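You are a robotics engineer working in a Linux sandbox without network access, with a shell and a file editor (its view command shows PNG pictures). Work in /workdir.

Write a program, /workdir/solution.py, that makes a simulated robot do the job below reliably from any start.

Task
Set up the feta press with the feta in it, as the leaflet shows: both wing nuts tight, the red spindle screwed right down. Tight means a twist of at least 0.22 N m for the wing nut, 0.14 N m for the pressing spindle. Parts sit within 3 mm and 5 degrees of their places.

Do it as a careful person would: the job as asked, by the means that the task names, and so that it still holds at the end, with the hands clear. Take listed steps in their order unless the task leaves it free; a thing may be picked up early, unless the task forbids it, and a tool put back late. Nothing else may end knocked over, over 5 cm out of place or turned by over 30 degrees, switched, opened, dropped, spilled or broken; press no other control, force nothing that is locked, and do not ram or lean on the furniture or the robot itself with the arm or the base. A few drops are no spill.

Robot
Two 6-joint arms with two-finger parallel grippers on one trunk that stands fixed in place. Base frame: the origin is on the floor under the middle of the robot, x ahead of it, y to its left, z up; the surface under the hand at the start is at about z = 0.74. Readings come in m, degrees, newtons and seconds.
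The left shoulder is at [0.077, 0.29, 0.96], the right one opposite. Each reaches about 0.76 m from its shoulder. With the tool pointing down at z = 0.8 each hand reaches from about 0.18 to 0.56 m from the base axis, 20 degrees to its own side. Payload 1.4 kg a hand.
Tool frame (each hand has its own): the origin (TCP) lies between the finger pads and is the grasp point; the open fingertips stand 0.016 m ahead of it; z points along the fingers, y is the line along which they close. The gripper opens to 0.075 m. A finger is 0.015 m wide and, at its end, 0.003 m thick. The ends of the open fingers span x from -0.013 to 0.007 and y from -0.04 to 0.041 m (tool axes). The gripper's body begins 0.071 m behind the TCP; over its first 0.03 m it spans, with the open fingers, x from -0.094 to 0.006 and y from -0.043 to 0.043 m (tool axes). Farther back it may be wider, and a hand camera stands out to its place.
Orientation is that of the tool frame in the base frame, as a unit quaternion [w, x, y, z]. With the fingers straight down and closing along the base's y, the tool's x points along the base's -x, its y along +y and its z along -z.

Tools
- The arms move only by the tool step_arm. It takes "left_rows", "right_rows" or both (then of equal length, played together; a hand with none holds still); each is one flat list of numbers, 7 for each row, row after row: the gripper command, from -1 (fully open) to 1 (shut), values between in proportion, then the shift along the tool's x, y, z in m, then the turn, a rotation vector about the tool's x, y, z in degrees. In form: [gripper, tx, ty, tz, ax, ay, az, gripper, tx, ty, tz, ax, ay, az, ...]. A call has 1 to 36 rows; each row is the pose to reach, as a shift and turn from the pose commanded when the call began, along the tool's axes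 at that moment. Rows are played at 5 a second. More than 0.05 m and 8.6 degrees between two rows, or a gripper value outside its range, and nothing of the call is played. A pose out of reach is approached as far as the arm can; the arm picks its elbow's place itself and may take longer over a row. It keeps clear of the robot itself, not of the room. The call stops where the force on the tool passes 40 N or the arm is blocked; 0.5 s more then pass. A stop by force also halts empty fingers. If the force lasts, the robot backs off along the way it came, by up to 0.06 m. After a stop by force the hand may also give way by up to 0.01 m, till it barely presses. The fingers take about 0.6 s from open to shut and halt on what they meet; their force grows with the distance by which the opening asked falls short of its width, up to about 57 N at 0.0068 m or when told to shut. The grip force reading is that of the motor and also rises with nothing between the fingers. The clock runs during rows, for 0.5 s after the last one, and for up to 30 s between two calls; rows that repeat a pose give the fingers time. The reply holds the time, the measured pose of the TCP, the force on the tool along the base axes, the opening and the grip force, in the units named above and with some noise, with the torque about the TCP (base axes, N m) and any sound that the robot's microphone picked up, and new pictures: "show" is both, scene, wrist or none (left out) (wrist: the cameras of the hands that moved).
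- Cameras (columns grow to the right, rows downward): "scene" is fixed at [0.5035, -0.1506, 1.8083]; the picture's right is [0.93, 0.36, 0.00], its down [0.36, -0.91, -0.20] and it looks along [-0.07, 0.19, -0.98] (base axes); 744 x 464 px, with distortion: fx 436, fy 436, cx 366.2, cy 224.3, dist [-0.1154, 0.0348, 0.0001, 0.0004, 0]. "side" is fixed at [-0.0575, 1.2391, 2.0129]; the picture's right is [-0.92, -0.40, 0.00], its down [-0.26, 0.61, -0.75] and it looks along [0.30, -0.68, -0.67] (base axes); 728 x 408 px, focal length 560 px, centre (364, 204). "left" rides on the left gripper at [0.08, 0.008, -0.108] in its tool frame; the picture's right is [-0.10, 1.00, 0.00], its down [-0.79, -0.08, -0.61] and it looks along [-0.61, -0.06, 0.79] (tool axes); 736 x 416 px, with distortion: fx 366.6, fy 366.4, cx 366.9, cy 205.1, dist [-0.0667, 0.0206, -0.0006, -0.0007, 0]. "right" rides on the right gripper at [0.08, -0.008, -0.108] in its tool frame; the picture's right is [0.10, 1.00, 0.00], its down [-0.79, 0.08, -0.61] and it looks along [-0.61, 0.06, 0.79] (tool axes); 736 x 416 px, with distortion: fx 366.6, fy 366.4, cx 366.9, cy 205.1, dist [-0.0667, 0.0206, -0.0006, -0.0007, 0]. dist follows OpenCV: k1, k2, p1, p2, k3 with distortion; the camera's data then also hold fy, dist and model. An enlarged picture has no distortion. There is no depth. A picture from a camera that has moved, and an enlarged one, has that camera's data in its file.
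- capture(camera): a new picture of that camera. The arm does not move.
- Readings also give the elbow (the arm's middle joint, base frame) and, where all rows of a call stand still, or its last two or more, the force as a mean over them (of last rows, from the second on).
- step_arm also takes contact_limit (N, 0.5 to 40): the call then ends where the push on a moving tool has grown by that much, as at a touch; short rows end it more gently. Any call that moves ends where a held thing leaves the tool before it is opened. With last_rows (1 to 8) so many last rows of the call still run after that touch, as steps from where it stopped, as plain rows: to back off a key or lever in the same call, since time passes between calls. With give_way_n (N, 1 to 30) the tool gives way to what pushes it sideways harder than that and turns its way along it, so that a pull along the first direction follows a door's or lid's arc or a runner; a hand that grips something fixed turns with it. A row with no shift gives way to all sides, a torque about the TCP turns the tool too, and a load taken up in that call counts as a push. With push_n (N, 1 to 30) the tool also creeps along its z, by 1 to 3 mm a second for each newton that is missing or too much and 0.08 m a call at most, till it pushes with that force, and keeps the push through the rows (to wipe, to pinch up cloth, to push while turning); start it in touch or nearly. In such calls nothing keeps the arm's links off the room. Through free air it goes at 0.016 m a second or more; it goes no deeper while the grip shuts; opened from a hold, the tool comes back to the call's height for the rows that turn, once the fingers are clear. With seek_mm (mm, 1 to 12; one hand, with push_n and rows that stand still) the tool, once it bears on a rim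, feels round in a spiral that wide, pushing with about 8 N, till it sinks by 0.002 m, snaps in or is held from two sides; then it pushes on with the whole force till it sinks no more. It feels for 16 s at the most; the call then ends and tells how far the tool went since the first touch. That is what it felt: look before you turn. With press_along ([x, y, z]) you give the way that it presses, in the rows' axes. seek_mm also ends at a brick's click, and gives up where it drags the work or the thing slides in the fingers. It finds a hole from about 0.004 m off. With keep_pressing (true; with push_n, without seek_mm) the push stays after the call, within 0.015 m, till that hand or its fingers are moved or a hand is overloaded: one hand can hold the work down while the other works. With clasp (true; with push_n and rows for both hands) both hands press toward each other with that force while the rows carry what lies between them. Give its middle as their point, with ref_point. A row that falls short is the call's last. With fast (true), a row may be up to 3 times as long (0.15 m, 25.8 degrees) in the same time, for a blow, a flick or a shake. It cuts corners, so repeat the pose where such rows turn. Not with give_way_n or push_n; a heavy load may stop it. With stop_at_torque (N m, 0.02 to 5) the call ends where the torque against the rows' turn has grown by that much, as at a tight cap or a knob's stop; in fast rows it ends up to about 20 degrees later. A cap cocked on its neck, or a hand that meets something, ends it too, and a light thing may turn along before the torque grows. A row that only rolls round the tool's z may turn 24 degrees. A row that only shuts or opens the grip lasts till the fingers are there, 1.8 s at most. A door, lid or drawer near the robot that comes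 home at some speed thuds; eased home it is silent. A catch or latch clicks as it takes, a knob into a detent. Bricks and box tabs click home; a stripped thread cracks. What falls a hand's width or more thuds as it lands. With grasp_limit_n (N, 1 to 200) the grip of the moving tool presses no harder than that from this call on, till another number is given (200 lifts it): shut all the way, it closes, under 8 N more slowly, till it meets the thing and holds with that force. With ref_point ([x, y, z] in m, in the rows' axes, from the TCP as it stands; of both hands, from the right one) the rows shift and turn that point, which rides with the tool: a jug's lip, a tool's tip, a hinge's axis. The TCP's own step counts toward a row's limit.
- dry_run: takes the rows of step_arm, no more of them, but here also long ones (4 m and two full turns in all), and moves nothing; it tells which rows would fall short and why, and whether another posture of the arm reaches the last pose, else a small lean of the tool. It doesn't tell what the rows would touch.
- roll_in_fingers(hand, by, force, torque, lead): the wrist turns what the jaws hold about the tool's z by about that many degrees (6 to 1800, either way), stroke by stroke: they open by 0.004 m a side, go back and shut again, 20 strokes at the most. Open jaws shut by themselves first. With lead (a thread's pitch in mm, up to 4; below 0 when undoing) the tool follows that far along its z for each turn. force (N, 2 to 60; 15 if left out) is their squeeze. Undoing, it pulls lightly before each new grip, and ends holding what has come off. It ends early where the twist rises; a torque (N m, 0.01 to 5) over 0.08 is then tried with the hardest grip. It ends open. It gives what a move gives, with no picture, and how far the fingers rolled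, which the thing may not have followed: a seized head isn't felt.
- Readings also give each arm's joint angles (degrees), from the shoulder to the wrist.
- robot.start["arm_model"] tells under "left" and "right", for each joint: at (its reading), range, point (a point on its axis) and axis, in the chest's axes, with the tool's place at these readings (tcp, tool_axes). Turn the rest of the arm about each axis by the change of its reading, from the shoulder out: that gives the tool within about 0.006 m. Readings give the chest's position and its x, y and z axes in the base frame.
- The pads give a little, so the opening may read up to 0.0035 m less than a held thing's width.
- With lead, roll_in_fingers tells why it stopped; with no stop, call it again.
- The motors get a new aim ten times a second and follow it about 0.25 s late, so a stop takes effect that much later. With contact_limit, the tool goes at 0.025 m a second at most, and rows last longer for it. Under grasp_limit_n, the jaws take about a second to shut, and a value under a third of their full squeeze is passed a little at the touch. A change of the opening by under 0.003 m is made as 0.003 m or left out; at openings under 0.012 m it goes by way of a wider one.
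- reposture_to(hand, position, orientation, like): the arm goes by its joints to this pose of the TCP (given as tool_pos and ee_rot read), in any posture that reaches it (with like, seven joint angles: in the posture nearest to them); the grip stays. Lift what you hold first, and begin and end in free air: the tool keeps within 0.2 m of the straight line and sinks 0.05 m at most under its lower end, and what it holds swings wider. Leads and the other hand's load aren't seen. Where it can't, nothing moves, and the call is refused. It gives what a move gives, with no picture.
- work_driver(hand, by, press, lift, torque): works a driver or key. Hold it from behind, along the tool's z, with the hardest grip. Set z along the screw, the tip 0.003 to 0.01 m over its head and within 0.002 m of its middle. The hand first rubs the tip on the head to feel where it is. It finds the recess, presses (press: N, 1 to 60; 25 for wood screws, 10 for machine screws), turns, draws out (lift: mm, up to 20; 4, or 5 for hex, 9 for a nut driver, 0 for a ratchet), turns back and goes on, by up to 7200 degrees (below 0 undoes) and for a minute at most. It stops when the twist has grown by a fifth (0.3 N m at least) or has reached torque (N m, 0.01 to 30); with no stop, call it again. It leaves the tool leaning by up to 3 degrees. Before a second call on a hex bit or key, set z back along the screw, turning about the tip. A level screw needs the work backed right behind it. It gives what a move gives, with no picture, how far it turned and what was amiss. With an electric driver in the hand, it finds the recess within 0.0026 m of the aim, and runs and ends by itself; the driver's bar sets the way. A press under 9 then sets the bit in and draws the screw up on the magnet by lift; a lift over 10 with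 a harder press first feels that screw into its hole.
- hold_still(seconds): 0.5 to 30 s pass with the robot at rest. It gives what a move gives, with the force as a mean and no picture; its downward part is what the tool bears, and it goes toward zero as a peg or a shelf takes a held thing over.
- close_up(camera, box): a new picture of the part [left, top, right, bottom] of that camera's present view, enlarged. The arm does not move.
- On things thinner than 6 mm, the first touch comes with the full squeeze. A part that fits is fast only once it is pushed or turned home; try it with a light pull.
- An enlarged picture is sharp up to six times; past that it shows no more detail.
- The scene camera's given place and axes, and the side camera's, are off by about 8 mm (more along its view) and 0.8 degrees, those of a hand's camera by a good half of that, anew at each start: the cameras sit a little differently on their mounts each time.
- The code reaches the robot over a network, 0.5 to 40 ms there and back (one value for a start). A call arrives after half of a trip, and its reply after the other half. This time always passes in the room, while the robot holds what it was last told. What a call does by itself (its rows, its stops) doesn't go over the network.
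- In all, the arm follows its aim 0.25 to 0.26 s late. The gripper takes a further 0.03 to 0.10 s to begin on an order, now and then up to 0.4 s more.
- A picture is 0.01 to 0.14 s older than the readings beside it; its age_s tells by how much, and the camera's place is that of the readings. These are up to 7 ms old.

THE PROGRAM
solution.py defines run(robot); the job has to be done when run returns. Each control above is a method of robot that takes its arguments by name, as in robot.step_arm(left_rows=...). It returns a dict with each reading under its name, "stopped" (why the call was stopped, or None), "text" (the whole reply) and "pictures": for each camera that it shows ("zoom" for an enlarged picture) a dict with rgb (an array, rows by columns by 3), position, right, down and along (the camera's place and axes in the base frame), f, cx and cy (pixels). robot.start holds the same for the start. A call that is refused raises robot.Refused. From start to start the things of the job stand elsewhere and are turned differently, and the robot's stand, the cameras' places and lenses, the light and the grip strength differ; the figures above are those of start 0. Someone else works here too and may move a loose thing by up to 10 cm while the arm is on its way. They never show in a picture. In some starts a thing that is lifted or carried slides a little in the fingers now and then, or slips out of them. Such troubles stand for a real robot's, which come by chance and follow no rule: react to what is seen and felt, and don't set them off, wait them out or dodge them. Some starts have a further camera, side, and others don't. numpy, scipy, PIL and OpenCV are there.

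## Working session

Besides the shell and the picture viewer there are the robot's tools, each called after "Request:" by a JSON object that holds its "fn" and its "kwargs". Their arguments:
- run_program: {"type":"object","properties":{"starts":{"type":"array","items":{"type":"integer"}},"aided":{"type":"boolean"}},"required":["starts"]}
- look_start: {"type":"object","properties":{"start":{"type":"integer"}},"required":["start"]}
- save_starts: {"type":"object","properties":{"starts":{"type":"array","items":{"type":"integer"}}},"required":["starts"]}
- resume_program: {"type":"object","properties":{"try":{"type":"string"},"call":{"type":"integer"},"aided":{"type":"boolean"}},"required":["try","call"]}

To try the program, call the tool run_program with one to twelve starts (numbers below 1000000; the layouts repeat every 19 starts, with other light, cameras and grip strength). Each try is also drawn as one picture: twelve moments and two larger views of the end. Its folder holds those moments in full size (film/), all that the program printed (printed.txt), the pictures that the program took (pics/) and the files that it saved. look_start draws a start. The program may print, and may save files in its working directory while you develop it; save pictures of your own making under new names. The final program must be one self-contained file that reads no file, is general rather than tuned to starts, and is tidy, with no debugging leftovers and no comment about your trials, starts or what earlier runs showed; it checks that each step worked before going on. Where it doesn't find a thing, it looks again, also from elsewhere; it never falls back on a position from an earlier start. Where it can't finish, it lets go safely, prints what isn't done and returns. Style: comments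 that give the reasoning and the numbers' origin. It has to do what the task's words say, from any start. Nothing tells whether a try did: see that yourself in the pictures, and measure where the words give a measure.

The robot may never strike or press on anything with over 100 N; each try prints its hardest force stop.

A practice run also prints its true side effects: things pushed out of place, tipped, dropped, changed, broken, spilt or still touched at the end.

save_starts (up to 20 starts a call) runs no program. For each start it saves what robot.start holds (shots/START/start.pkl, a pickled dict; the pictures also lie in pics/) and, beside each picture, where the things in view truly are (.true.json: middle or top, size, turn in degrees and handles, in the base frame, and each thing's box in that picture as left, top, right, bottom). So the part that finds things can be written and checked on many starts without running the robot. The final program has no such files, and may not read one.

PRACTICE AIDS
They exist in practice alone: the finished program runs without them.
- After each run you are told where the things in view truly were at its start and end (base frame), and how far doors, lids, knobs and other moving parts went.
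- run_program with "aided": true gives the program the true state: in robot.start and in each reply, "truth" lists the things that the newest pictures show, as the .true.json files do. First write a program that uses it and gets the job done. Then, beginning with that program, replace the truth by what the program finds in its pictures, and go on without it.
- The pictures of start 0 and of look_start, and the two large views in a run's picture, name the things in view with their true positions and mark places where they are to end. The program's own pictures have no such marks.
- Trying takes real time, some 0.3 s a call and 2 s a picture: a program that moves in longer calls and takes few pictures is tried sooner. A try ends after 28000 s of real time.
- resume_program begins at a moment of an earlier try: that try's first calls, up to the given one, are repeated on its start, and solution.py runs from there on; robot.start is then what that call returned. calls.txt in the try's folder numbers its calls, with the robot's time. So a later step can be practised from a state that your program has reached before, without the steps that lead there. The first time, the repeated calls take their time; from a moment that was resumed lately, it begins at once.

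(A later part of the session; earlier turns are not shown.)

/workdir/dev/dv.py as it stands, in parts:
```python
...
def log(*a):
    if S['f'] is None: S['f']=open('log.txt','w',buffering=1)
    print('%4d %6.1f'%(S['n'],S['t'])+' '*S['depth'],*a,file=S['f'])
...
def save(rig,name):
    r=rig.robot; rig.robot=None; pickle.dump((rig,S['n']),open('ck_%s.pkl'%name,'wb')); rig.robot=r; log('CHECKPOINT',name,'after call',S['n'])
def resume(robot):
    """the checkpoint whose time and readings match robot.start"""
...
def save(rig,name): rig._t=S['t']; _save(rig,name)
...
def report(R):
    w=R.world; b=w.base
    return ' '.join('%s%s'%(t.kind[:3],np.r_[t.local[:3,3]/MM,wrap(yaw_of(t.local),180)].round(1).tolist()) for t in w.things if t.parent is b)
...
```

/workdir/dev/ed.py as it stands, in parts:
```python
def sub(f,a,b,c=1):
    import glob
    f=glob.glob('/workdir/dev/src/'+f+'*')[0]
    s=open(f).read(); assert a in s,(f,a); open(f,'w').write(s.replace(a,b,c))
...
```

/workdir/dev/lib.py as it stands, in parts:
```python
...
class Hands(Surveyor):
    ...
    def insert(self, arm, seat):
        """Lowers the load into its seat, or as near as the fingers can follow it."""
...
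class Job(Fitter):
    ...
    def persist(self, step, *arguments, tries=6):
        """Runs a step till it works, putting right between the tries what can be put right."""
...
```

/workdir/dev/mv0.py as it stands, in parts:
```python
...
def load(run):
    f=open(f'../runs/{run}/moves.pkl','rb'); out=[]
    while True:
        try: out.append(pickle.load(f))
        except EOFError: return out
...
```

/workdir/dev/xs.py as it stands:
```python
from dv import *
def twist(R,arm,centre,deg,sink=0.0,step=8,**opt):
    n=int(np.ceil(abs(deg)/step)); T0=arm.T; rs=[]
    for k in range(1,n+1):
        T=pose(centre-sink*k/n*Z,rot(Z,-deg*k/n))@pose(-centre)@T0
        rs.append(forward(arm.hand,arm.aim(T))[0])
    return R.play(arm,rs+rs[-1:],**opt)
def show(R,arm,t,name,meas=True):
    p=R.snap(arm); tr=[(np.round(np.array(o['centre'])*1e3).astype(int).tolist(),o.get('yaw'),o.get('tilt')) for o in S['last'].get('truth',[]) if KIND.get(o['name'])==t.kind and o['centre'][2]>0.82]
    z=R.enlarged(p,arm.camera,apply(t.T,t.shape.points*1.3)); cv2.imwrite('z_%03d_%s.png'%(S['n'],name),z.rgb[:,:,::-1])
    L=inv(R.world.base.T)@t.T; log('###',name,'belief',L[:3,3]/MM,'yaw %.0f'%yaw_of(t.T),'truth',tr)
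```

```bash
cd /workdir; dev/lg 027_start8 695 999 200 | grep -v "see \(tray\|drain\|mould\|tube\|plate\|bar\|base\|green\)" | tail -60; ls runs/027_start8
```

```text
 695 1107.2 step l 3 p [383. -2.9 803.3] q [-27 44 96 37 -31 -96] w60.7 g0 F [0.2, -0.2, 0.6] M [0.02, -0.03, -0.02] 
 696 1108.2 step l 2 p [382.9 -4.7 802.8] q [-27 45 95 37 -31 -97] w60.7 g0 F [-0.4, 1.0, -0.2] M [-0.03, -0.03, -0.04] 
 697 1109.1 step l 2 p [383.9 -4.5 803.7] q [-26 45 95 37 -31 -97] w60.7 g0 F [1.3, -0.5, -0.7] M [0.0, 0.01, 0.0] 
 697 1109.1 steer miss [-0.3 -0.7 -0.5 -0. 0.3 0.2]
 698 1109.1 see spindle left f366 True [0.71 0.99 n219] [0.75 0.99 n228] d [-0.7 -0.9 0.8 -0. 0. 0.]
 699 1109.1 see spindle left f707 True [0.59 0.97 n219] d [-0.1 0. 0.8 -0. 0. -0.1]
 700 1110.4 step l 2 p [383.2 -6.8 801.9] q [-27 44 96 36 -31 -97] w60.7 g0 F [0.1, 0.6, -1.0] M [-0.01, -0.02, -0.05] 
 700 1110.4 steer miss [0.3 -0.2 1.3 -0.2 -0.3 0.]
 701 1112.0 step l 2 {'contact_limit': 5} p [379.6 -15.8 785.9] q [-28 47 96 33 -31 -98] w60.7 g0 F [0.3, -0.2, 0.7] M [0.0, 0.02, 0.01] 
 702 1112.9 step l 2 p [378.9 -15.8 782.4] q [-28 47 96 33 -31 -98] w60.7 g0 F [-1.7, 0.0, 0.6] M [-0.04, -0.04, -0.03] 
 702 1112.9 steer miss [-0.1 -0.1 -0.8 0.1 0.1 0.1]
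 703 1114.3 step l 1 {'grasp_limit_n': 30} p [378.9 -16.2 782.4] q [-29 47 96 33 -31 -98] w47.0 g27 F [-0.28, 0.56, 0.79] M [0.03, 0.02, 0.03] 
 704 1115.2 step l 2 p [378.3 -16.3 805.9] q [-29 44 95 37 -30 -99] w47.0 g26 F [0.4, 0.3, -1.1] M [-0.06, -0.02, -0.02] 
 705 1115.2 see spindle left f366 True [0.68 0.95 n208] [0.69 0.98 n197] d [-0.5 -0.7 0.9 -1.3 0.2 -0.1]
 706 1115.2 see spindle left f619 True [0.56 0.97 n196] d [0. 0. -0.1 0.1 0.1 0.1]
 706 1115.2 leg spindle left grasp [-0.1 7.4 60.7] z [0.0, -0.88, -0.48] y [1.0, 0.0, -0.0] direct cpu 2.5
 706 1115.2 >> hover left 
 706 1115.2 route rows 21 cpu 0.0
 707 1123.0 step l 21 p [343.6 175.3 959.2] q [-46 16 104 83 57 -115] w47.0 g27 F [0.72, -0.28, -0.44] M [-0.02, 0.04, 0.02] 
 708 1123.0 see spindle left f366 True [0.65 0.84 n197] [0.66 0.90 n196] d [-0.3 -0. -0.1 0. 0.3 -0.2]
 708 1123.0 route rows 5 cpu 0.0
 709 1124.9 step l 5 p [387.6 219.8 961.8] q [-34 11 108 63 60 -93] w47.0 g27 F [0.79, -0.23, -0.66] M [0.01, -0.01, -0.01] 
 710 1125.8 step l 2 p [385.2 221.1 937.9] q [-35 12 112 58 60 -93] w47.0 g27 F [-1.2, -0.1, 0.1] M [-0.03, -0.01, 0.01] 
 711 1126.8 step l 2 p [387.2 220. 937.3] q [-35 13 112 58 60 -94] w47.0 g27 F [1.1, -1.3, -0.9] M [0.02, -0.01, -0.02] 
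 711 1126.8 steer miss [0.8 -0.1 -0.1 0.1 -0. 0.]
 712 1126.8 see spindle left f366 True [0.64 0.85 n197] [0.66 0.89 n199] d [-0. 0.1 -0. 0.1 0.1 -0.2]
 713 1128.2 step l 2 p [386.9 220.6 929.4] q [-34 13 113 56 60 -93] w47.0 g28 F [-0.4, -0.7, -0.7] M [-0.01, -0.01, 0.02] 
 714 1129.1 step l 2 p [387.3 221. 928.3] q [-34 13 114 55 60 -93] w47.0 g27 F [-0.4, -1.6, -2.3] M [0.03, -0.02, -0.03] 
 715 1130.0 step l 2 p [386.6 220.8 929.2] q [-35 13 113 56 60 -94] w47.0 g28 F [0.3, -0.1, -0.9] M [0.02, 0.0, -0.02] 
 716 1131.0 step l 2 p [386.5 220.3 928.7] q [-35 13 114 56 60 -94] w47.0 g27 F [-0.8, -0.1, -1.0] M [0.02, -0.02, -0.02] 
 716 1131.0 steer miss [-0.2 0. 0.4 -0. -0.2 -0.]
 717 1132.2 step l 2 {'contact_limit': 4} p [385.1 220.8 920.8] q [-35 14 115 55 60 -94] w47.0 g27 F [-0.6, -0.1, -0.7] M [0.05, -0.15, -0.03] STOP stopped in row 2 (left hand): touch; the commanded p
 718 1137.8 step l 25 {'push_n': 3} p [389. 230.6 919.6] q [12 21 106 69 -63 108] w47.0 g28 F [-2.5, -1.6, 1.2] M [0.07, -0.09, 0.01] 
 719 1138.8 step l 1 p [389.8 231.2 919.2] q [12 21 106 69 -63 108] w59.9 g0 F [-1.62, -0.92, 0.35] M [-0.03, -0.01, 0.02] 
 719 1138.8 ### stroke roll -94..108 lean 63 z 119.3 False
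 720 1139.7 step l 2 p [388.9 264.4 937.8] q [18 23 99 82 -61 118] w59.9 g0 F [-0.7, -0.3, 0.6] M [-0.01, -0.03, 0.02] 
 720 1139.7 CHECKPOINT spstart after call 720
 721 1139.7 see spindle left f366 True [0.74 0.95 n206] [0.77 0.93 n211] d [-0.3 -0.4 -0.5 -0.2 -0.1 -2.1]
 722 1139.7 see spindle left f738 True [0.64 0.98 n211] d [-0.1 0.3 0.2 -0.6 0. 1.1]
 724 1139.7 ### started belief [-0.1 0.1 119.] yaw 1 truth [([385, 229, 890], 3.0, 0)]
calls.txt
ck_spstart.pkl
film
film.png
log.txt
moves.pkl
ov
pics
printed.txt
solution.py
z_724_started.png
```

View /workdir/runs/027_start8/film.png

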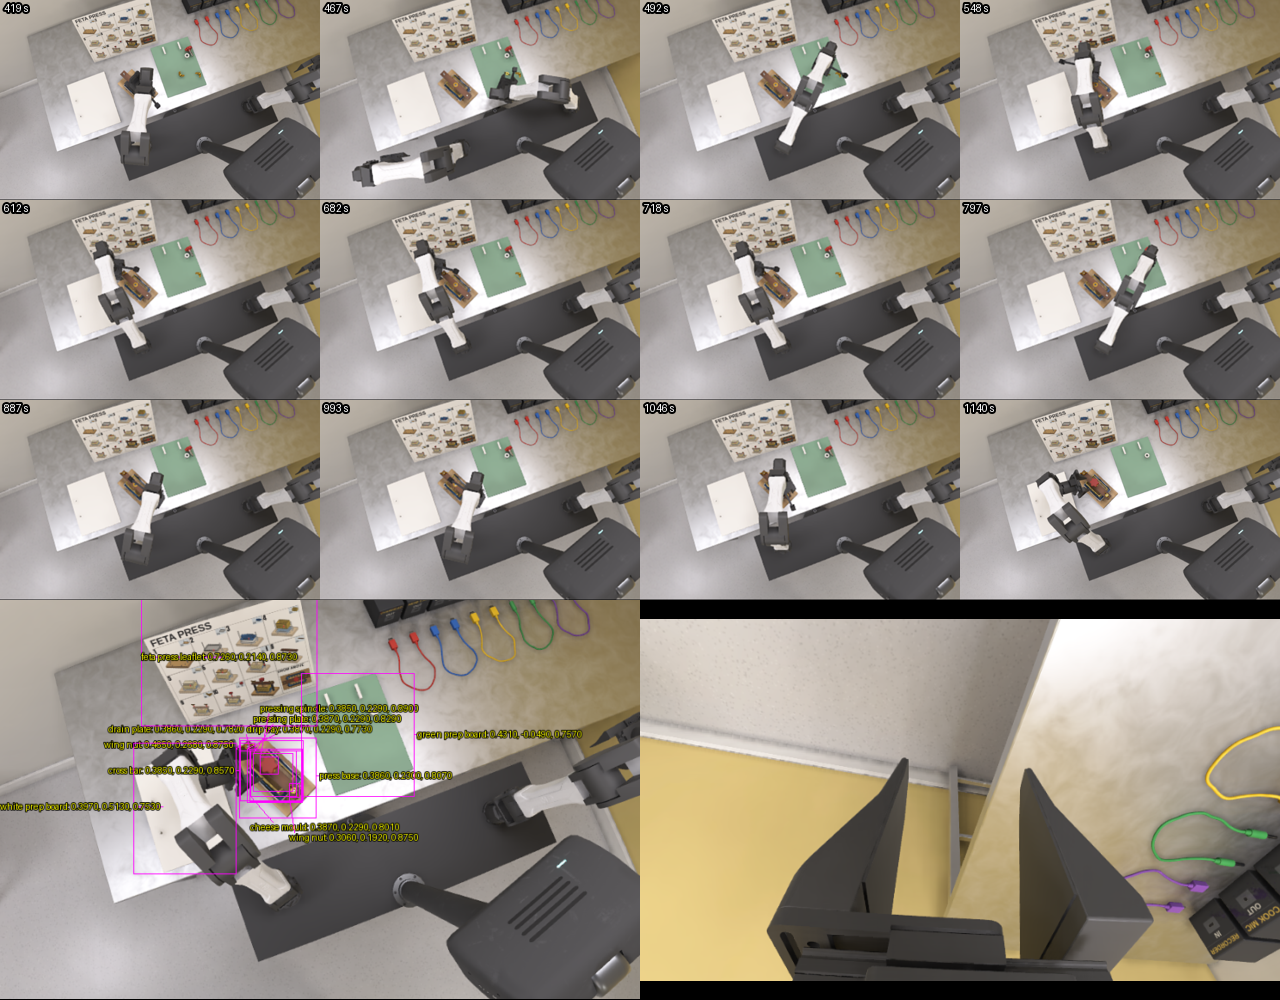

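View /workdir/runs/027_start8/z_724_started.png

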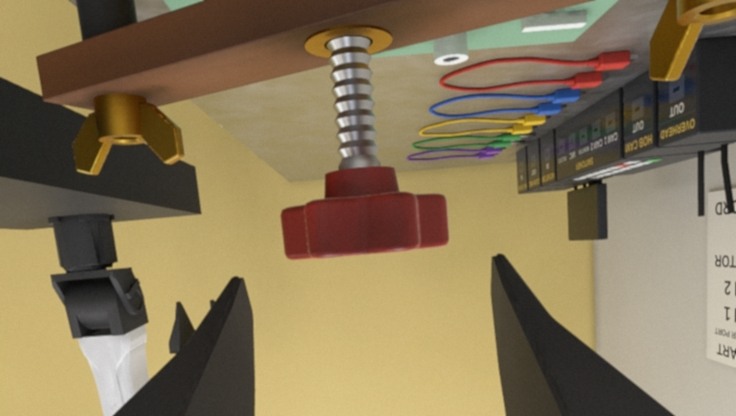

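```bash
cd /workdir; cat > solution.py <<'EOF'
import sys; sys.path.insert(0,'/workdir/dev')
from xs import *
def run(robot):
    R,name=resume(robot); w=R.world; base=w.base
    try:
        sp=w.all('spindle')[0]
        R.persist(R.screw_down,sp,0,tries=1); save(R,'spdown')
    except Exception as e:
        log(repr(e) if isinstance(e,Trouble) else traceback.format_exc()[-900:]); print(repr(e))
    arm=min(R.arms,key=lambda a:np.linalg.norm(a.T[:3,3]-sp.T[:3,3]))
    show(R,arm,sp,'end')
    print(report(R))
EOF
grep -n "" runs/027_start8/calls.txt | tail -6 | cut -c1-100
```

```text
719:719 1138.8 s step_arm
720:720 1139.7 s step_arm
721:721 1139.7 s capture
722:722 1140.2 s close_up
723:723 1140.2 s capture
724:724 1140.3 s close_up
```

Request:
{"fn": "resume_program", "kwargs": {"try": "027_start8", "call": 720, "aided": true}}

```text
start 8: the program ran to its end; ended at 1206 s after 34 calls; force stops 0; side effects: none; picture: runs/028_start8/film.png
truly, at the start (base frame, m): press base middle [0.385, 0.229, 0.807], turned -154.0 degrees; drip tray middle [0.508, 0.477, 0.761], turned -90.0 degrees; drain plate middle [0.386, 0.478, 0.766], turned -90.0 degrees; cheese mould middle [0.27, 0.422, 0.779], turned -105.0 degrees; feta block middle [0.45, 0.04, 0.772], turned 146.0 degrees; pressing plate middle [0.329, 0.044, 0.767], turned 105.0 degrees; cross bar middle [0.551, -0.053, 0.769], turned -92.0 degrees; spacer tube middle [0.347, 0.608, 0.795], turned -90.0 degrees; spacer tube middle [0.447, 0.608, 0.795], turned -90.0 degrees; wing nut middle [0.371, -0.045, 0.76], turned 23.0 degrees; wing nut middle [0.334, -0.145, 0.76], turned -159.0 degrees; pressing spindle middle [0.482, -0.148, 0.773], turned 96.0 degrees; red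 lead middle [0.556, -0.31, 0.743]; blue lead middle [0.556, -0.46, 0.743]; white prep board middle [0.397, 0.513, 0.753], turned -90.0 degrees; green prep board middle [0.431, -0.049, 0.757], turned -92.0 degrees
truly, at the end (base frame, m): press base middle [0.386, 0.23, 0.807], turned -155.0 degrees; drip tray middle [0.387, 0.229, 0.773], turned -154.0 degrees; drain plate middle [0.386, 0.229, 0.782], turned 26.0 degrees; cheese mould middle [0.387, 0.229, 0.801], turned -154.0 degrees; pressing plate middle [0.387, 0.229, 0.829], turned 26.0 degrees; cross bar middle [0.385, 0.23, 0.857], turned 26.0 degrees; spacer tube middle [0.465, 0.268, 0.807], turned -8.0 degrees; spacer tube middle [0.307, 0.192, 0.807], turned 19.0 degrees; wing nut middle [0.465, 0.268, 0.875], turned 78.0 degrees; wing nut middle [0.306, 0.192, 0.875], turned -163.0 degrees; pressing spindle middle [0.385, 0.23, 0.884], turned 173.0 degrees; white prep board middle [0.397, 0.513, 0.753], turned -90.0 degrees; green prep board middle [0.431, -0.049, 0.757], turned -92.0 degrees; feta press leaflet middle [0.726, 0.214, 0.873], turned -93.0 degrees
Lost("the spindle isn't on its thread")
bar[-0.7, 0.1, 110.4, 0.4] dra[0.1, 0.0, 28.0, 0.1] mou[0.3, -1.1, 34.4, 0.1] pla[0.6, -0.7, 72.9, 0.2] tub[-87.3, 0.1, 23.4, 89.7] tub[87.3, 0.4, 24.4, 60.0] spi[-0.0, 0.0, 111.4, -32.4] tra[0.8, -0.8, 23.8, -0.0] fet[-0.2, 1.1, 34.2, 0.4] nut[88.0, -0.1, 123.4, 51.9] nut[-88.0, -0.1, 124.0, -9.4]
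```

```bash
cd /workdir; dev/lg 028_start8 720 999 220 | grep -v "see \(tray\|drain\|mould\|tube\|plate\|bar\|base\|green\)" | tail -70; ls runs/028_start8/ov | tail -20
```

```text
 720 0.0 resumed /workdir/runs/027_start8/ck_spstart.pkl 0.00037416573867741967
 720 0.0 >> screw_down spindle 
 720 0.0 route rows 31 cpu 0.1
 721 1146.9 step l 31 p [390.7 228.1 999.3] q [-4 17 80 83 -2 -66] w75.1 g0 F [1.27, 0.13, 0.27] M [-0.02, -0.02, -0.03] 
 722 1146.9 see spindle left f366 True [0.75 1.00 n187] [0.75 0.99 n187] d [-0.4 0.1 -1.6 -0.2 -0.5 1.]
 723 1146.9 see spindle left f1045 True [0.53 1.00 n192] d [-0. 0. -0.3 -0.1 0. -0.]
 724 1148.8 step l 3 p [390. 226.6 950.2] q [-4 16 93 71 -2 -68] w60.3 g0 F [0.7, -0.5, -0.1] M [0.0, 0.01, -0.01] 
 725 1149.8 step l 2 p [388.9 225.3 948.9] q [-5 16 93 71 -2 -68] w60.3 g0 F [1.8, 0.1, -0.1] M [-0.03, 0.01, -0.03] 
 725 1149.8 steer miss [-0.5 0.1 -0.5 0.1 0.2 -0.1]
 726 1149.8 see spindle left f366 True [0.67 0.98 n192] [0.68 0.98 n192] d [-0.1 -0.1 -0.1 0. -0. -0.1]
 727 1149.8 see spindle left f946 True [0.51 0.98 n196] d [-0.1 -0.1 0.3 0.1 0. -0.1]
 728 1151.3 step l 2 p [390.1 225.2 946.3] q [-4 17 94 70 -2 -68] w60.3 g0 F [0.1, 0.8, 0.0] M [-0.02, 0.03, -0.01] 
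 729 1152.2 step l 2 p [390.5 225. 943.1] q [-5 17 94 69 -2 -68] w60.3 g0 F [-1.2, 0.0, -0.2] M [-0.01, -0.01, 0.04] 
 730 1153.1 step l 2 p [389.9 224.7 944.3] q [-5 17 94 69 -2 -68] w60.3 g0 F [-0.7, -0.2, 0.5] M [0.03, 0.0, -0.04] 
 730 1153.1 steer miss [0.2 -0.6 -0.2 0. -0.2 0.1]
 731 1154.7 step l 2 {'contact_limit': 5} p [389. 225.8 925.2] q [-4 17 98 65 -2 -68] w60.3 g0 F [-0.1, -0.3, -0.2] M [0.0, 0.02, 0.0] 
 732 1155.6 step l 2 p [389.5 225.8 924.4] q [-4 17 98 65 -2 -68] w60.3 g0 F [0.0, -0.6, -0.5] M [0.02, 0.03, -0.01] 
 732 1155.6 steer miss [-0.2 0.6 -0.1 0. 0.1 0.]
 733 1157.0 step l 1 {'grasp_limit_n': 60} p [389.6 225.7 924.3] q [-4 17 98 65 -2 -68] w41.8 g56 F [1.02, 0.02, 2.24] M [0.12, 0.22, 0.01] 
 734 1164.2 step l 33 {'stop_at_torque': 0.22} p [389.8 222.3 922.3] q [-20 11 106 63 0 108] w41.8 g56 F [1.0, 1.0, 3.5] M [-0.49, -0.12, 0.01] 
 735 1165.5 step l 1 p [389.7 222.7 922.5] q [-20 11 106 63 0 107] w59.9 g0 F [-0.36, 0.34, 0.34] M [0.01, 0.03, 0.02] 
 735 1165.5 ### stroke roll -68..107 lean 1 z 115.7 False
 736 1171.7 step l 28 p [390.4 224.5 920.2] q [-5 20 95 65 -2 -56] w59.9 g0 F [0.4, -0.9, 1.1] M [-0.02, -0.03, 0.0] 
 737 1171.7 see spindle left f366 True [0.71 1.00 n190] [0.71 0.97 n189] d [-0.2 -0. -0.2 0. -0.2 0.3]
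 738 1171.7 see spindle left f842 True [0.51 0.98 n189] d [-0.1 -0.1 0.3 0.1 -0. 0.1]
 739 1173.4 step l 2 p [390.7 225.2 922.5] q [-5 19 95 65 -2 -58] w59.9 g0 F [1.5, 0.3, -0.5] M [0.01, 0.03, -0.02] 
 739 1173.4 steer miss [0.4 0.1 -0. -0.2 0. 0.]
 740 1174.8 step l 1 {'grasp_limit_n': 60} p [390.1 225.1 922.7] q [-5 19 96 65 -2 -58] w41.8 g56 F [2.02, -0.07, 1.15] M [0.17, 0.5, -0.05] 
 741 1181.6 step l 31 {'stop_at_torque': 0.22} p [389. 224. 920.2] q [-19 11 106 63 -1 107] w41.8 g56 F [2.0, 0.7, 1.6] M [-0.2, 0.41, -0.02] 
 742 1182.5 step l 1 p [388.9 224.2 919.8] q [-19 11 107 62 -1 107] w59.9 g0 F [1.57, -0.16, 1.03] M [-0.03, 0.0, 0.02] 
 742 1182.5 ### stroke roll -58..107 lean 0 z 113.3 False
 743 1188.7 step l 28 p [392.1 226.4 921.] q [-5 20 95 65 -1 -58] w59.9 g0 F [2.1, -0.1, 1.3] M [-0.01, -0.01, -0.03] 
 744 1188.7 see spindle left f366 True [0.69 1.00 n189] [0.68 1.00 n189] d [-0.2 -0. 0.4 0. -0.3 0.6]
 745 1188.7 see spindle left f851 True [0.50 0.97 n194] d [0. -0.1 0.5 0.3 0.1 -0.2]
 746 1190.2 step l 2 p [390.1 225.2 920.8] q [-5 19 96 65 -1 -59] w59.9 g0 F [1.1, 0.0, -0.1] M [0.02, -0.02, 0.01] 
 746 1190.2 steer miss [-0. 0.1 0.1 0.1 0. 0.1]
 747 1191.7 step l 1 {'grasp_limit_n': 60} p [390. 224.6 921.] q [-5 19 96 65 -1 -59] w41.8 g56 F [-0.57, 0.57, 0.25] M [-0.06, -0.07, 0.03] 
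 748 1198.4 step l 31 {'stop_at_torque': 0.22} p [389.3 225.2 918.3] q [-19 11 107 62 -2 107] w41.8 g56 F [3.2, 0.4, 2.5] M [-0.03, 0.51, 0.03] 
 749 1199.4 step l 1 p [389.1 225.3 918.5] q [-19 11 107 62 -2 107] w59.9 g0 F [1.68, -0.33, 0.73] M [0.01, 0.03, 0.01] 
 749 1199.4 ### stroke roll -59..107 lean 1 z 111.3 False
 750 1205.5 step l 28 p [391.4 226. 917.9] q [-5 20 96 64 -1 -59] w59.9 g0 F [1.9, -0.2, 0.0] M [0.01, 0.01, -0.03] 
 751 1205.5 see spindle left f366 True [0.68 0.99 n193] [0.68 0.99 n193] d [-0.1 0. 0.1 -0.1 -0.2 -0.1]
 752 1205.5 see spindle left f846 False [0.50 0.97 n193] d [0. 0. -0. 0. 0. -0.]
 752 1205.5 !! screw_down the spindle isn't on its thread
 752 1205.5 Lost("the spindle isn't on its thread")
 754 1205.5 ### end belief [-0. 0. 111.4] yaw 173 truth [([385, 230, 884], 173.0, 0)]
0722_bar.jpg
0722_spindle.jpg
0726_bar.jpg
0726_plate.jpg
0726_spindle.jpg
0737_bar.jpg
0737_spindle.jpg
0744_bar.jpg
0744_spindle.jpg
0751_bar.jpg
0751_spindle.jpg
0752_spindle.jpg
```

View /workdir/runs/028_start8/ov/0752_spindle.jpg

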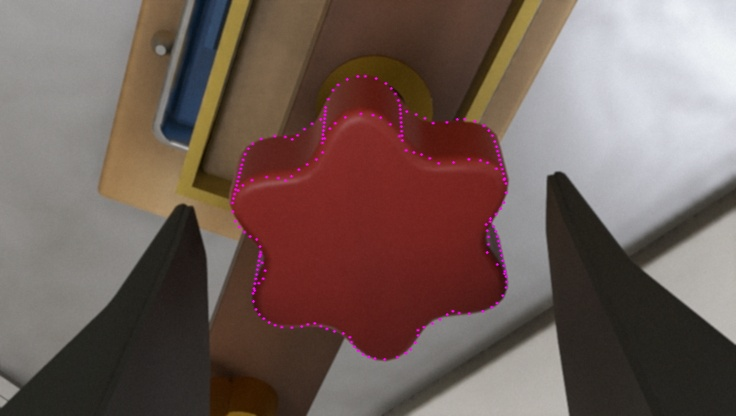

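View /workdir/runs/028_start8/z_754_end.png

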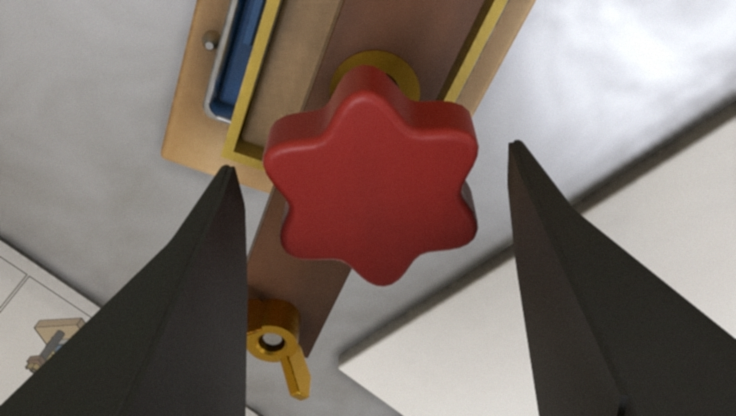

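Request:
{"fn": "resume_program", "kwargs": {"try": "027_start8", "call": 720, "aided": true}}

```text
start 8: the program ran to its end; ended at 1299 s after 83 calls; force stops 0; side effects: none; picture: runs/029_start8/film.png
truly, at the start (base frame, m): press base middle [0.385, 0.229, 0.807], turned -154.0 degrees; drip tray middle [0.508, 0.477, 0.761], turned -90.0 degrees; drain plate middle [0.386, 0.478, 0.766], turned -90.0 degrees; cheese mould middle [0.27, 0.422, 0.779], turned -105.0 degrees; feta block middle [0.45, 0.04, 0.772], turned 146.0 degrees; pressing plate middle [0.329, 0.044, 0.767], turned 105.0 degrees; cross bar middle [0.551, -0.053, 0.769], turned -92.0 degrees; spacer tube middle [0.347, 0.608, 0.795], turned -90.0 degrees; spacer tube middle [0.447, 0.608, 0.795], turned -90.0 degrees; wing nut middle [0.371, -0.045, 0.76], turned 23.0 degrees; wing nut middle [0.334, -0.145, 0.76], turned -159.0 degrees; pressing spindle middle [0.482, -0.148, 0.773], turned 96.0 degrees; red lead middle [0.556, -0.31, 0.743]; blue lead middle [0.556, -0.46, 0.743]; white prep board middle [0.397, 0.513, 0.753], turned -90.0 degrees; green prep board middle [0.431, -0.049, 0.757], turned -92.0 degrees
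truly, at the end (base frame, m): press base middle [0.386, 0.233, 0.807], turned -157.0 degrees; drip tray middle [0.387, 0.232, 0.773], turned -157.0 degrees; drain plate middle [0.386, 0.232, 0.782], turned 24.0 degrees; cheese mould middle [0.387, 0.232, 0.801], turned -156.0 degrees; pressing plate middle [0.388, 0.232, 0.829], turned 24.0 degrees; cross bar middle [0.386, 0.233, 0.857], turned 24.0 degrees; spacer tube middle [0.467, 0.268, 0.807], turned -10.0 degrees; spacer tube middle [0.306, 0.198, 0.807], turned 17.0 degrees; wing nut middle [0.467, 0.268, 0.875], turned 76.0 degrees; wing nut middle [0.306, 0.198, 0.875], turned -165.0 degrees; pressing spindle middle [0.386, 0.233, 0.876], turned 145.0 degrees; white prep board middle [0.397, 0.513, 0.753], turned -90.0 degrees; green prep board middle [0.431, -0.049, 0.757], turned -92.0 degrees; feta press leaflet middle [0.726, 0.214, 0.873], turned -93.0 degrees
Trouble('the spindle is 9 mm from down and stuck')
bar[-0.6, 0.2, 110.3, 0.4] dra[0.1, 0.1, 27.9, 0.2] mou[0.4, -1.2, 34.3, 0.2] pla[0.7, -0.7, 72.8, 0.2] tub[-87.3, 0.1, 23.3, 89.7] tub[87.3, 0.4, 24.3, 59.9] spi[-0.0, 0.1, 103.8, -58.6] tra[0.8, -0.7, 23.8, 0.1] fet[-0.2, 1.1, 34.2, 0.4] nut[88.0, -0.1, 123.5, 52.0] nut[-88.0, -0.1, 124.1, -9.4]
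```

```bash
cd /workdir; dev/lg 029_start8 747 999 260 | grep  "stroke\|stop_at\|text\|!!" | tail -70
```

```text
 753 1209.0 ### stroke roll -114..-114 lean 1 z 112.2 False
 759 1221.6 step l 31 {'stop_at_torque': 0.22} p [389.7 224.8 915.9] q [-19 10 108 61 -1 112] w41.8 g56 F [-0.1, 1.0, 3.8] M [-0.42, 0.06, -0.01] 
 760 1222.5 ### stroke roll -54..112 lean 1 z 108.6 False
 766 1238.6 step l 31 {'stop_at_torque': 0.22} p [389.6 225.5 914.] q [-19 11 108 61 -1 111] w41.8 g56 F [0.5, -0.8, 1.1] M [-0.21, 0.09, 0.04] 
 767 1239.5 ### stroke roll -55..111 lean 0 z 107.3 False
 776 1258.3 step l 31 {'stop_at_torque': 0.22} p [389. 224.9 912.5] q [-19 11 109 60 -1 110] w41.8 g56 F [1.6, -0.6, 4.6] M [-0.19, 0.41, 0.03] 
 777 1259.6 ### stroke roll -55..110 lean 0 z 105.7 False
 783 1275.6 step l 31 {'stop_at_torque': 0.22} p [388.5 224.1 910.9] q [-19 12 108 61 -2 109] w41.8 g56 F [2.7, -0.4, 0.2] M [-0.1, 0.43, 0.07] 
 784 1276.5 ### stroke roll -56..109 lean 1 z 103.7 False
 790 1287.5 step l 31 {'stop_at_torque': 0.22} p [390.4 226.2 911.2] q [-7 22 94 64 -1 -40] w41.8 g56 F [0.7, 0.4, 1.8] M [-0.12, -0.08, -0.22] STOP stopped in row 4 (left hand): the torque grew by the amount asked; the commanded pose is now the measured one
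 791 1288.4 ### stroke roll -57..-40 lean 0 z 103.5 True
 797 1295.6 step l 35 {'stop_at_torque': 0.22} p [389.9 225.9 910.7] q [-4 15 104 61 -1 -90] w41.8 g56 F [2.0, 3.4, 1.8] M [-0.39, 0.1, -0.19] STOP stopped in row 3 (left hand): the torque grew by the amount asked; the commanded pose is now the measured one
 798 1296.9 ### stroke roll -97..-89 lean 0 z 104.3 True
 801 1297.9 !! screw_down the spindle is 9 mm from down and stuck
```

View /workdir/runs/029_start8/film.png

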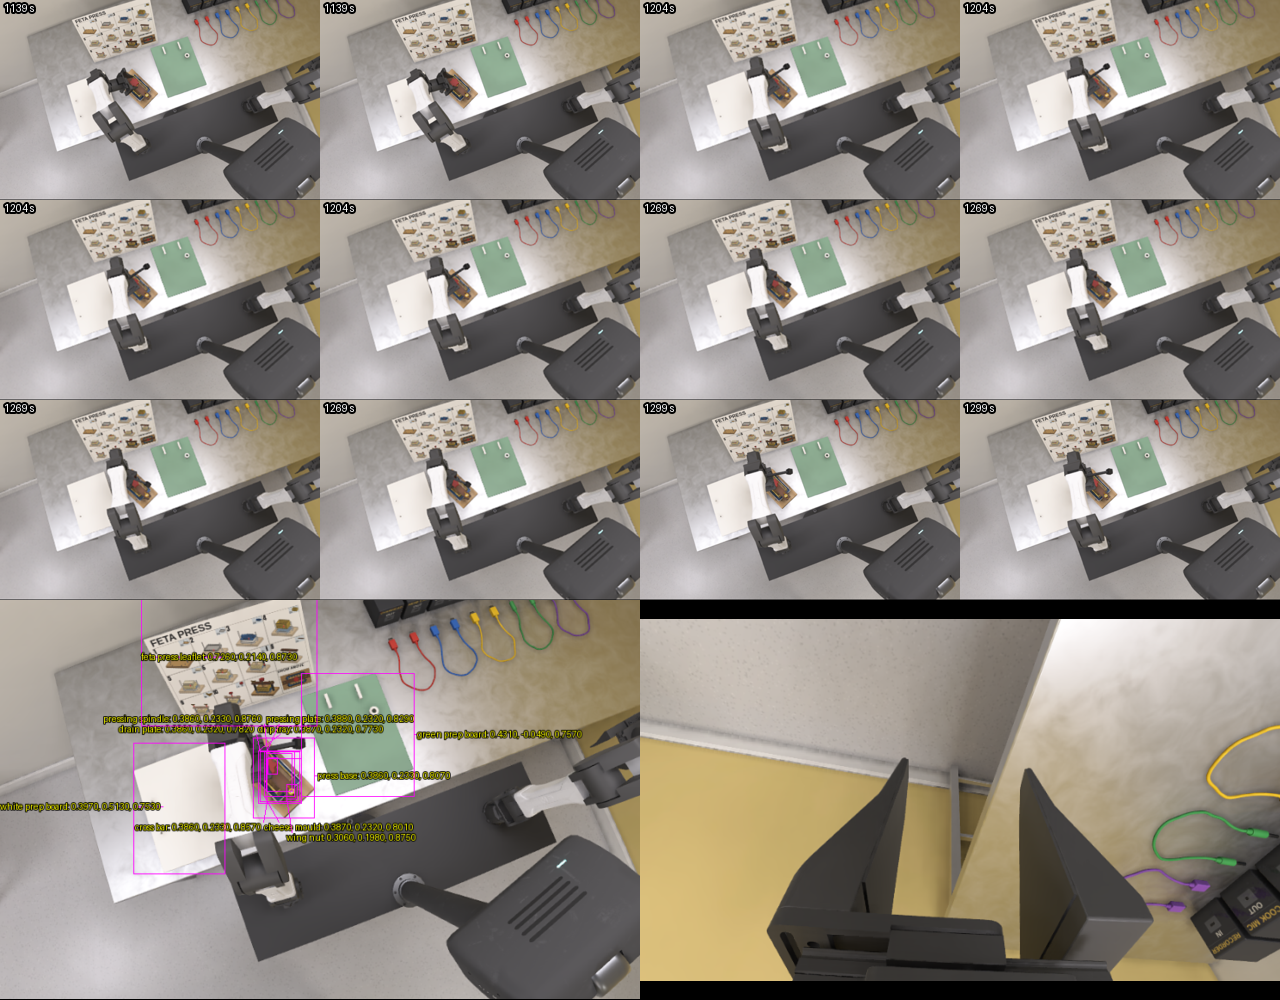

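```bash
cd /workdir; dev/lg 029_start8 720 999 160 | grep  "stroke\|see bar\|see base" | tail -70; cat > /tmp/t.py <<'EOF'
import pickle
f=open('/workdir/runs/029_start8/moves.pkl','rb')
while True:
    try: n,c,a,b,r=pickle.load(f)
    except EOFError: break
    if n in (783,790,797): print(n,r['text'][:900])
EOF
python3 /tmp/t.py
```

```text
 722 1146.8 see bar left f366 True [0.79 0.94 n200] [0.80 0.95 n165] d [-0.5 -1.8 0. 0.2 0.2 -0.2]
 722 1146.8 see base left f366 True [0.81 0.95 n191] d [-0. 0.2 0.5 0.1 0. -0.1]
 725 1148.8 see bar left f366 True [0.70 0.93 n164] [0.76 0.91 n164] d [0.4 0.8 -0.6 0. -0. -0.1]
 725 1148.8 see base left f366 True [0.83 0.94 n153] d [-0.2 -0.1 0.3 0. 0.1 -0.]
 732 1162.3 ### stroke roll -68..108 lean 1 z 115.9 False
 734 1168.5 see bar left f366 True [0.84 0.89 n135] [0.85 0.89 n134] d [0.4 0.5 -0.7 0.1 0. 0.1]
 734 1168.5 see base left f366 True [0.81 0.93 n166] d [-0.3 0.8 0.3 0.5 0.1 -0.1]
 739 1179.3 ### stroke roll -58..107 lean 0 z 113.2 False
 741 1185.5 see bar left f366 True [0.81 0.94 n150] [0.85 0.95 n118] d [0.2 -0.1 -0.3 0.3 0.2 -0.]
 741 1185.5 see base left f366 True [0.84 1.00 n140] d [-0.3 0.4 0.1 0.2 0.1 -0.]
 746 1196.4 ### stroke roll -59..113 lean 1 z 111.9 False
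 749 1205.0 see bar left f366 True [0.81 0.93 n326] [0.81 0.88 n326] d [-0. -0.9 -0.3 -0. -0. -0.3]
 753 1209.0 ### stroke roll -114..-114 lean 1 z 112.2 False
 755 1211.7 see bar left f366 True [0.84 0.91 n132] [0.84 0.92 n132] d [-0.4 1. -0.8 0.1 0.1 -0.1]
 755 1211.7 see base left f366 True [0.83 0.92 n145] d [-0.6 0.9 0.4 0.5 0.3 -0.]
 760 1222.5 ### stroke roll -54..112 lean 1 z 108.6 False
 762 1228.7 see bar left f366 True [0.84 0.94 n128] [0.85 0.95 n124] d [1. 0.5 -0.7 0.1 0. 0.2]
 762 1228.7 see base left f366 True [0.81 1.00 n164] d [-0. 0.4 0. 0.2 0. -0.1]
 767 1239.5 ### stroke roll -55..111 lean 0 z 107.3 False
 769 1245.7 see bar left f366 True [0.83 0.95 n121] [0.83 0.95 n122] d [0.2 0.5 -0.8 0.1 0.1 0.]
 769 1245.7 see base left f366 True [0.80 1.00 n163] d [0.1 -0.1 0.4 0. -0.1 -0.]
 777 1259.6 ### stroke roll -55..110 lean 0 z 105.7 False
 779 1265.8 see bar left f366 True [0.83 0.93 n120] [0.82 0.93 n119] d [0.1 0.3 -0.8 0.1 0.1 -0.]
 779 1265.8 see base left f366 True [0.81 1.00 n164] d [-0. -0.2 0.4 -0. -0.1 -0.1]
 784 1276.5 ### stroke roll -56..109 lean 1 z 103.7 False
 786 1282.7 see bar left f366 True [0.85 0.94 n112] [0.85 0.94 n113] d [0.3 0.4 -0.8 0.1 0.1 -0.]
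 786 1282.7 see base left f366 True [0.80 1.00 n165] d [-0. -0.2 0.6 0. -0.1 -0.]
 791 1288.4 ### stroke roll -57..-40 lean 0 z 103.5 True
 793 1291.2 see bar left f366 True [0.79 0.91 n259] [0.79 0.95 n259] d [0. -0. -0.1 -0. -0.1 0.]
 793 1291.2 see base left f366 True [0.73 1.00 n93] d [-0.2 0.1 -0. 0. 0.1 -0.]
 798 1296.9 ### stroke roll -97..-89 lean 0 z 104.3 True
 800 1297.9 see bar left f366 True [0.78 0.94 n233] [0.78 0.94 n235] d [-0.1 3.7 -0.1 0.1 -0. -1.8]
 800 1297.9 see base left f366 True [0.73 1.00 n167] d [-0.3 0. 0.2 0.1 0.1 -0.1]
783 time_s: 1275.6
left_tool_pos: [0.383, 0.2281, 0.9085]
left_ee_rot: [0.009, 0.899, 0.438, -0.012]
left_wrist_force: [2.7, -0.4, 0.2]
left_torque: [-0.1, 0.43, 0.07]
left_gripper_width: 0.0418
left_gripper_force: 55.9
left_joint angles: [18.9, 11.6, 0.0, 107.9, 60.8, 88.3, -109.3]
left_elbow: [0.129, 0.2761, 1.2191]
right_tool_pos: [0.1011, -0.5505, 1.001]
right_ee_rot: [0.001, 0.641, 0.768, 0.0]
right_wrist_force: [0.2, -0.4, 0.0]
right_torque: [0.02, 0.01, 0.03]
right_gripper_width: 0.054
right_gripper_force: 0.1
right_joint angles: [-80.6, 5.6, 0.0, 93.9, 80.4, 89.9, -0.9]
right_elbow: [0.0669, -0.3449, 1.223]
left joints allow a turn about the tool's z of: [0.0, -240.0]
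chest position: [0.0003, 0.0, 0.96]
chest axes: [[1.0, 0.0, -0.0001], [0.0, 1.0, 0.0], [0.0001, 0.0, 1.0]]
790 time_s: 1287.5
left_tool_pos: [0.3863, 0.2295, 0.9106]
left_ee_rot: [-0.004, -0.283, 0.959, -0.012]
left_wrist_force: [0.7, 0.4, 1.8]
left_torque: [-0.12, -0.08, -0.22]
left_gripper_width: 0.0418
left_gripper_force: 55.7
left_joint angles: [6.7, 22.1, 0.0, 94.1, 63.7, 88.5, 39.5]
left_elbow: [0.179, 0.286, 1.2051]
right_tool_pos: [0.101, -0.5506, 1.001]
right_ee_rot: [0.001, 0.641, 0.768, 0.0]
right_wrist_force: [-0.5, 1.1, -0.9]
right_torque: [-0.02, -0.01, 0.02]
right_gripper_width: 0.054
right_gripper_force: 0.1
right_joint angles: [-80.6, 5.6, 0.0, 93.9, 80.4, 89.9, -0.9]
right_elbow: [0.0669, -0.3449, 1.223]
left joints allow a turn about the tool's z of: [170.0, -70.0]
chest position: [0.0002, 0.0, 0.96]
chest axes: [[1.0, 0.0, 0.0], [0.0, 1.0, 0.0], [0.0, 0.0, 1.0]]
stopped in row 4 (left hand): the torque grew by the amount asked; the commanded pose is now the measured one
797 time_s: 1295.6
left_tool_pos: [0.3865, 0.2309, 0.9105]
left_ee_rot: [-0.007, -0.681, 0.732, -0.008]
left_wrist_force: [2.0, 3.4, 1.8]
left_torque: [-0.39, 0.1, -0.19]
left_gripper_width: 0.0418
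left_gripper_force: 55.6
left_joint angles: [3.8, 14.6, 0.0, 104.2, 61.0, 88.8, 89.7]
left_elbow: [0.1458, 0.294, 1.2152]
right_tool_pos: [0.101, -0.5507, 1.0011]
right_ee_rot: [0.002, 0.641, 0.767, 0.0]
right_wrist_force: [0.3, 0.9, -0.9]
right_torque: [0.0, 0.0, -0.01]
right_gripper_width: 0.054
right_gripper_force: 0.1
right_joint angles: [-80.6, 5.6, 0.0, 93.9, 80.4, 89.9, -0.9]
right_elbow: [0.0669, -0.3449, 1.223]
left joints allow a turn about the tool's z of: [220.0, -20.0]
chest position: [0.0002, 0.0001, 0.96]
chest axes: [[1.0, 0.0, 0.0], [0.0, 1.0, -0.0001], [0.0, 0.0001, 1.0]]
stopped in row 3 (left hand): the torque grew by the amount asked; the commanded pose is now the measured one
```

```bash
cd /workdir; ls runs; for r in runs/*_start2; do echo $r; grep -n "!!\|CHECKPOINT" $r/log.txt | cut -c1-150 | head -20; done
```

```text
001_start0
003_start0
004_start0
004_start4
005_start0
006_start0
007_start0
007_start12
007_start14
007_start17
007_start18
007_start2
007_start5
007_start7
008_start15
008_start17
008_start2
008_start8
009_start8
010_start15
010_start8
011_start15
012_start2
013_start2
014_start8
015_start8
016_start8
017_start8
018_start0
018_start12
018_start18
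018_start8
019_start15
019_start8
020_start15
020_start8
021_start8
022_start8
023_start8
024_start8
025_start8
026_start8
027_start8
028_start8
029_start8
runs/007_start2
runs/008_start2
53:  21   45.7 CHECKPOINT cal after call 21
121:  48   83.5 CHECKPOINT tray after call 48
194:  77  114.9 CHECKPOINT drain after call 77
303: 119  158.6  !! put the mould doesn't go down into its place
runs/012_start2
runs/013_start2grep: runs/007_start2/log.txt: No such file or directory
```

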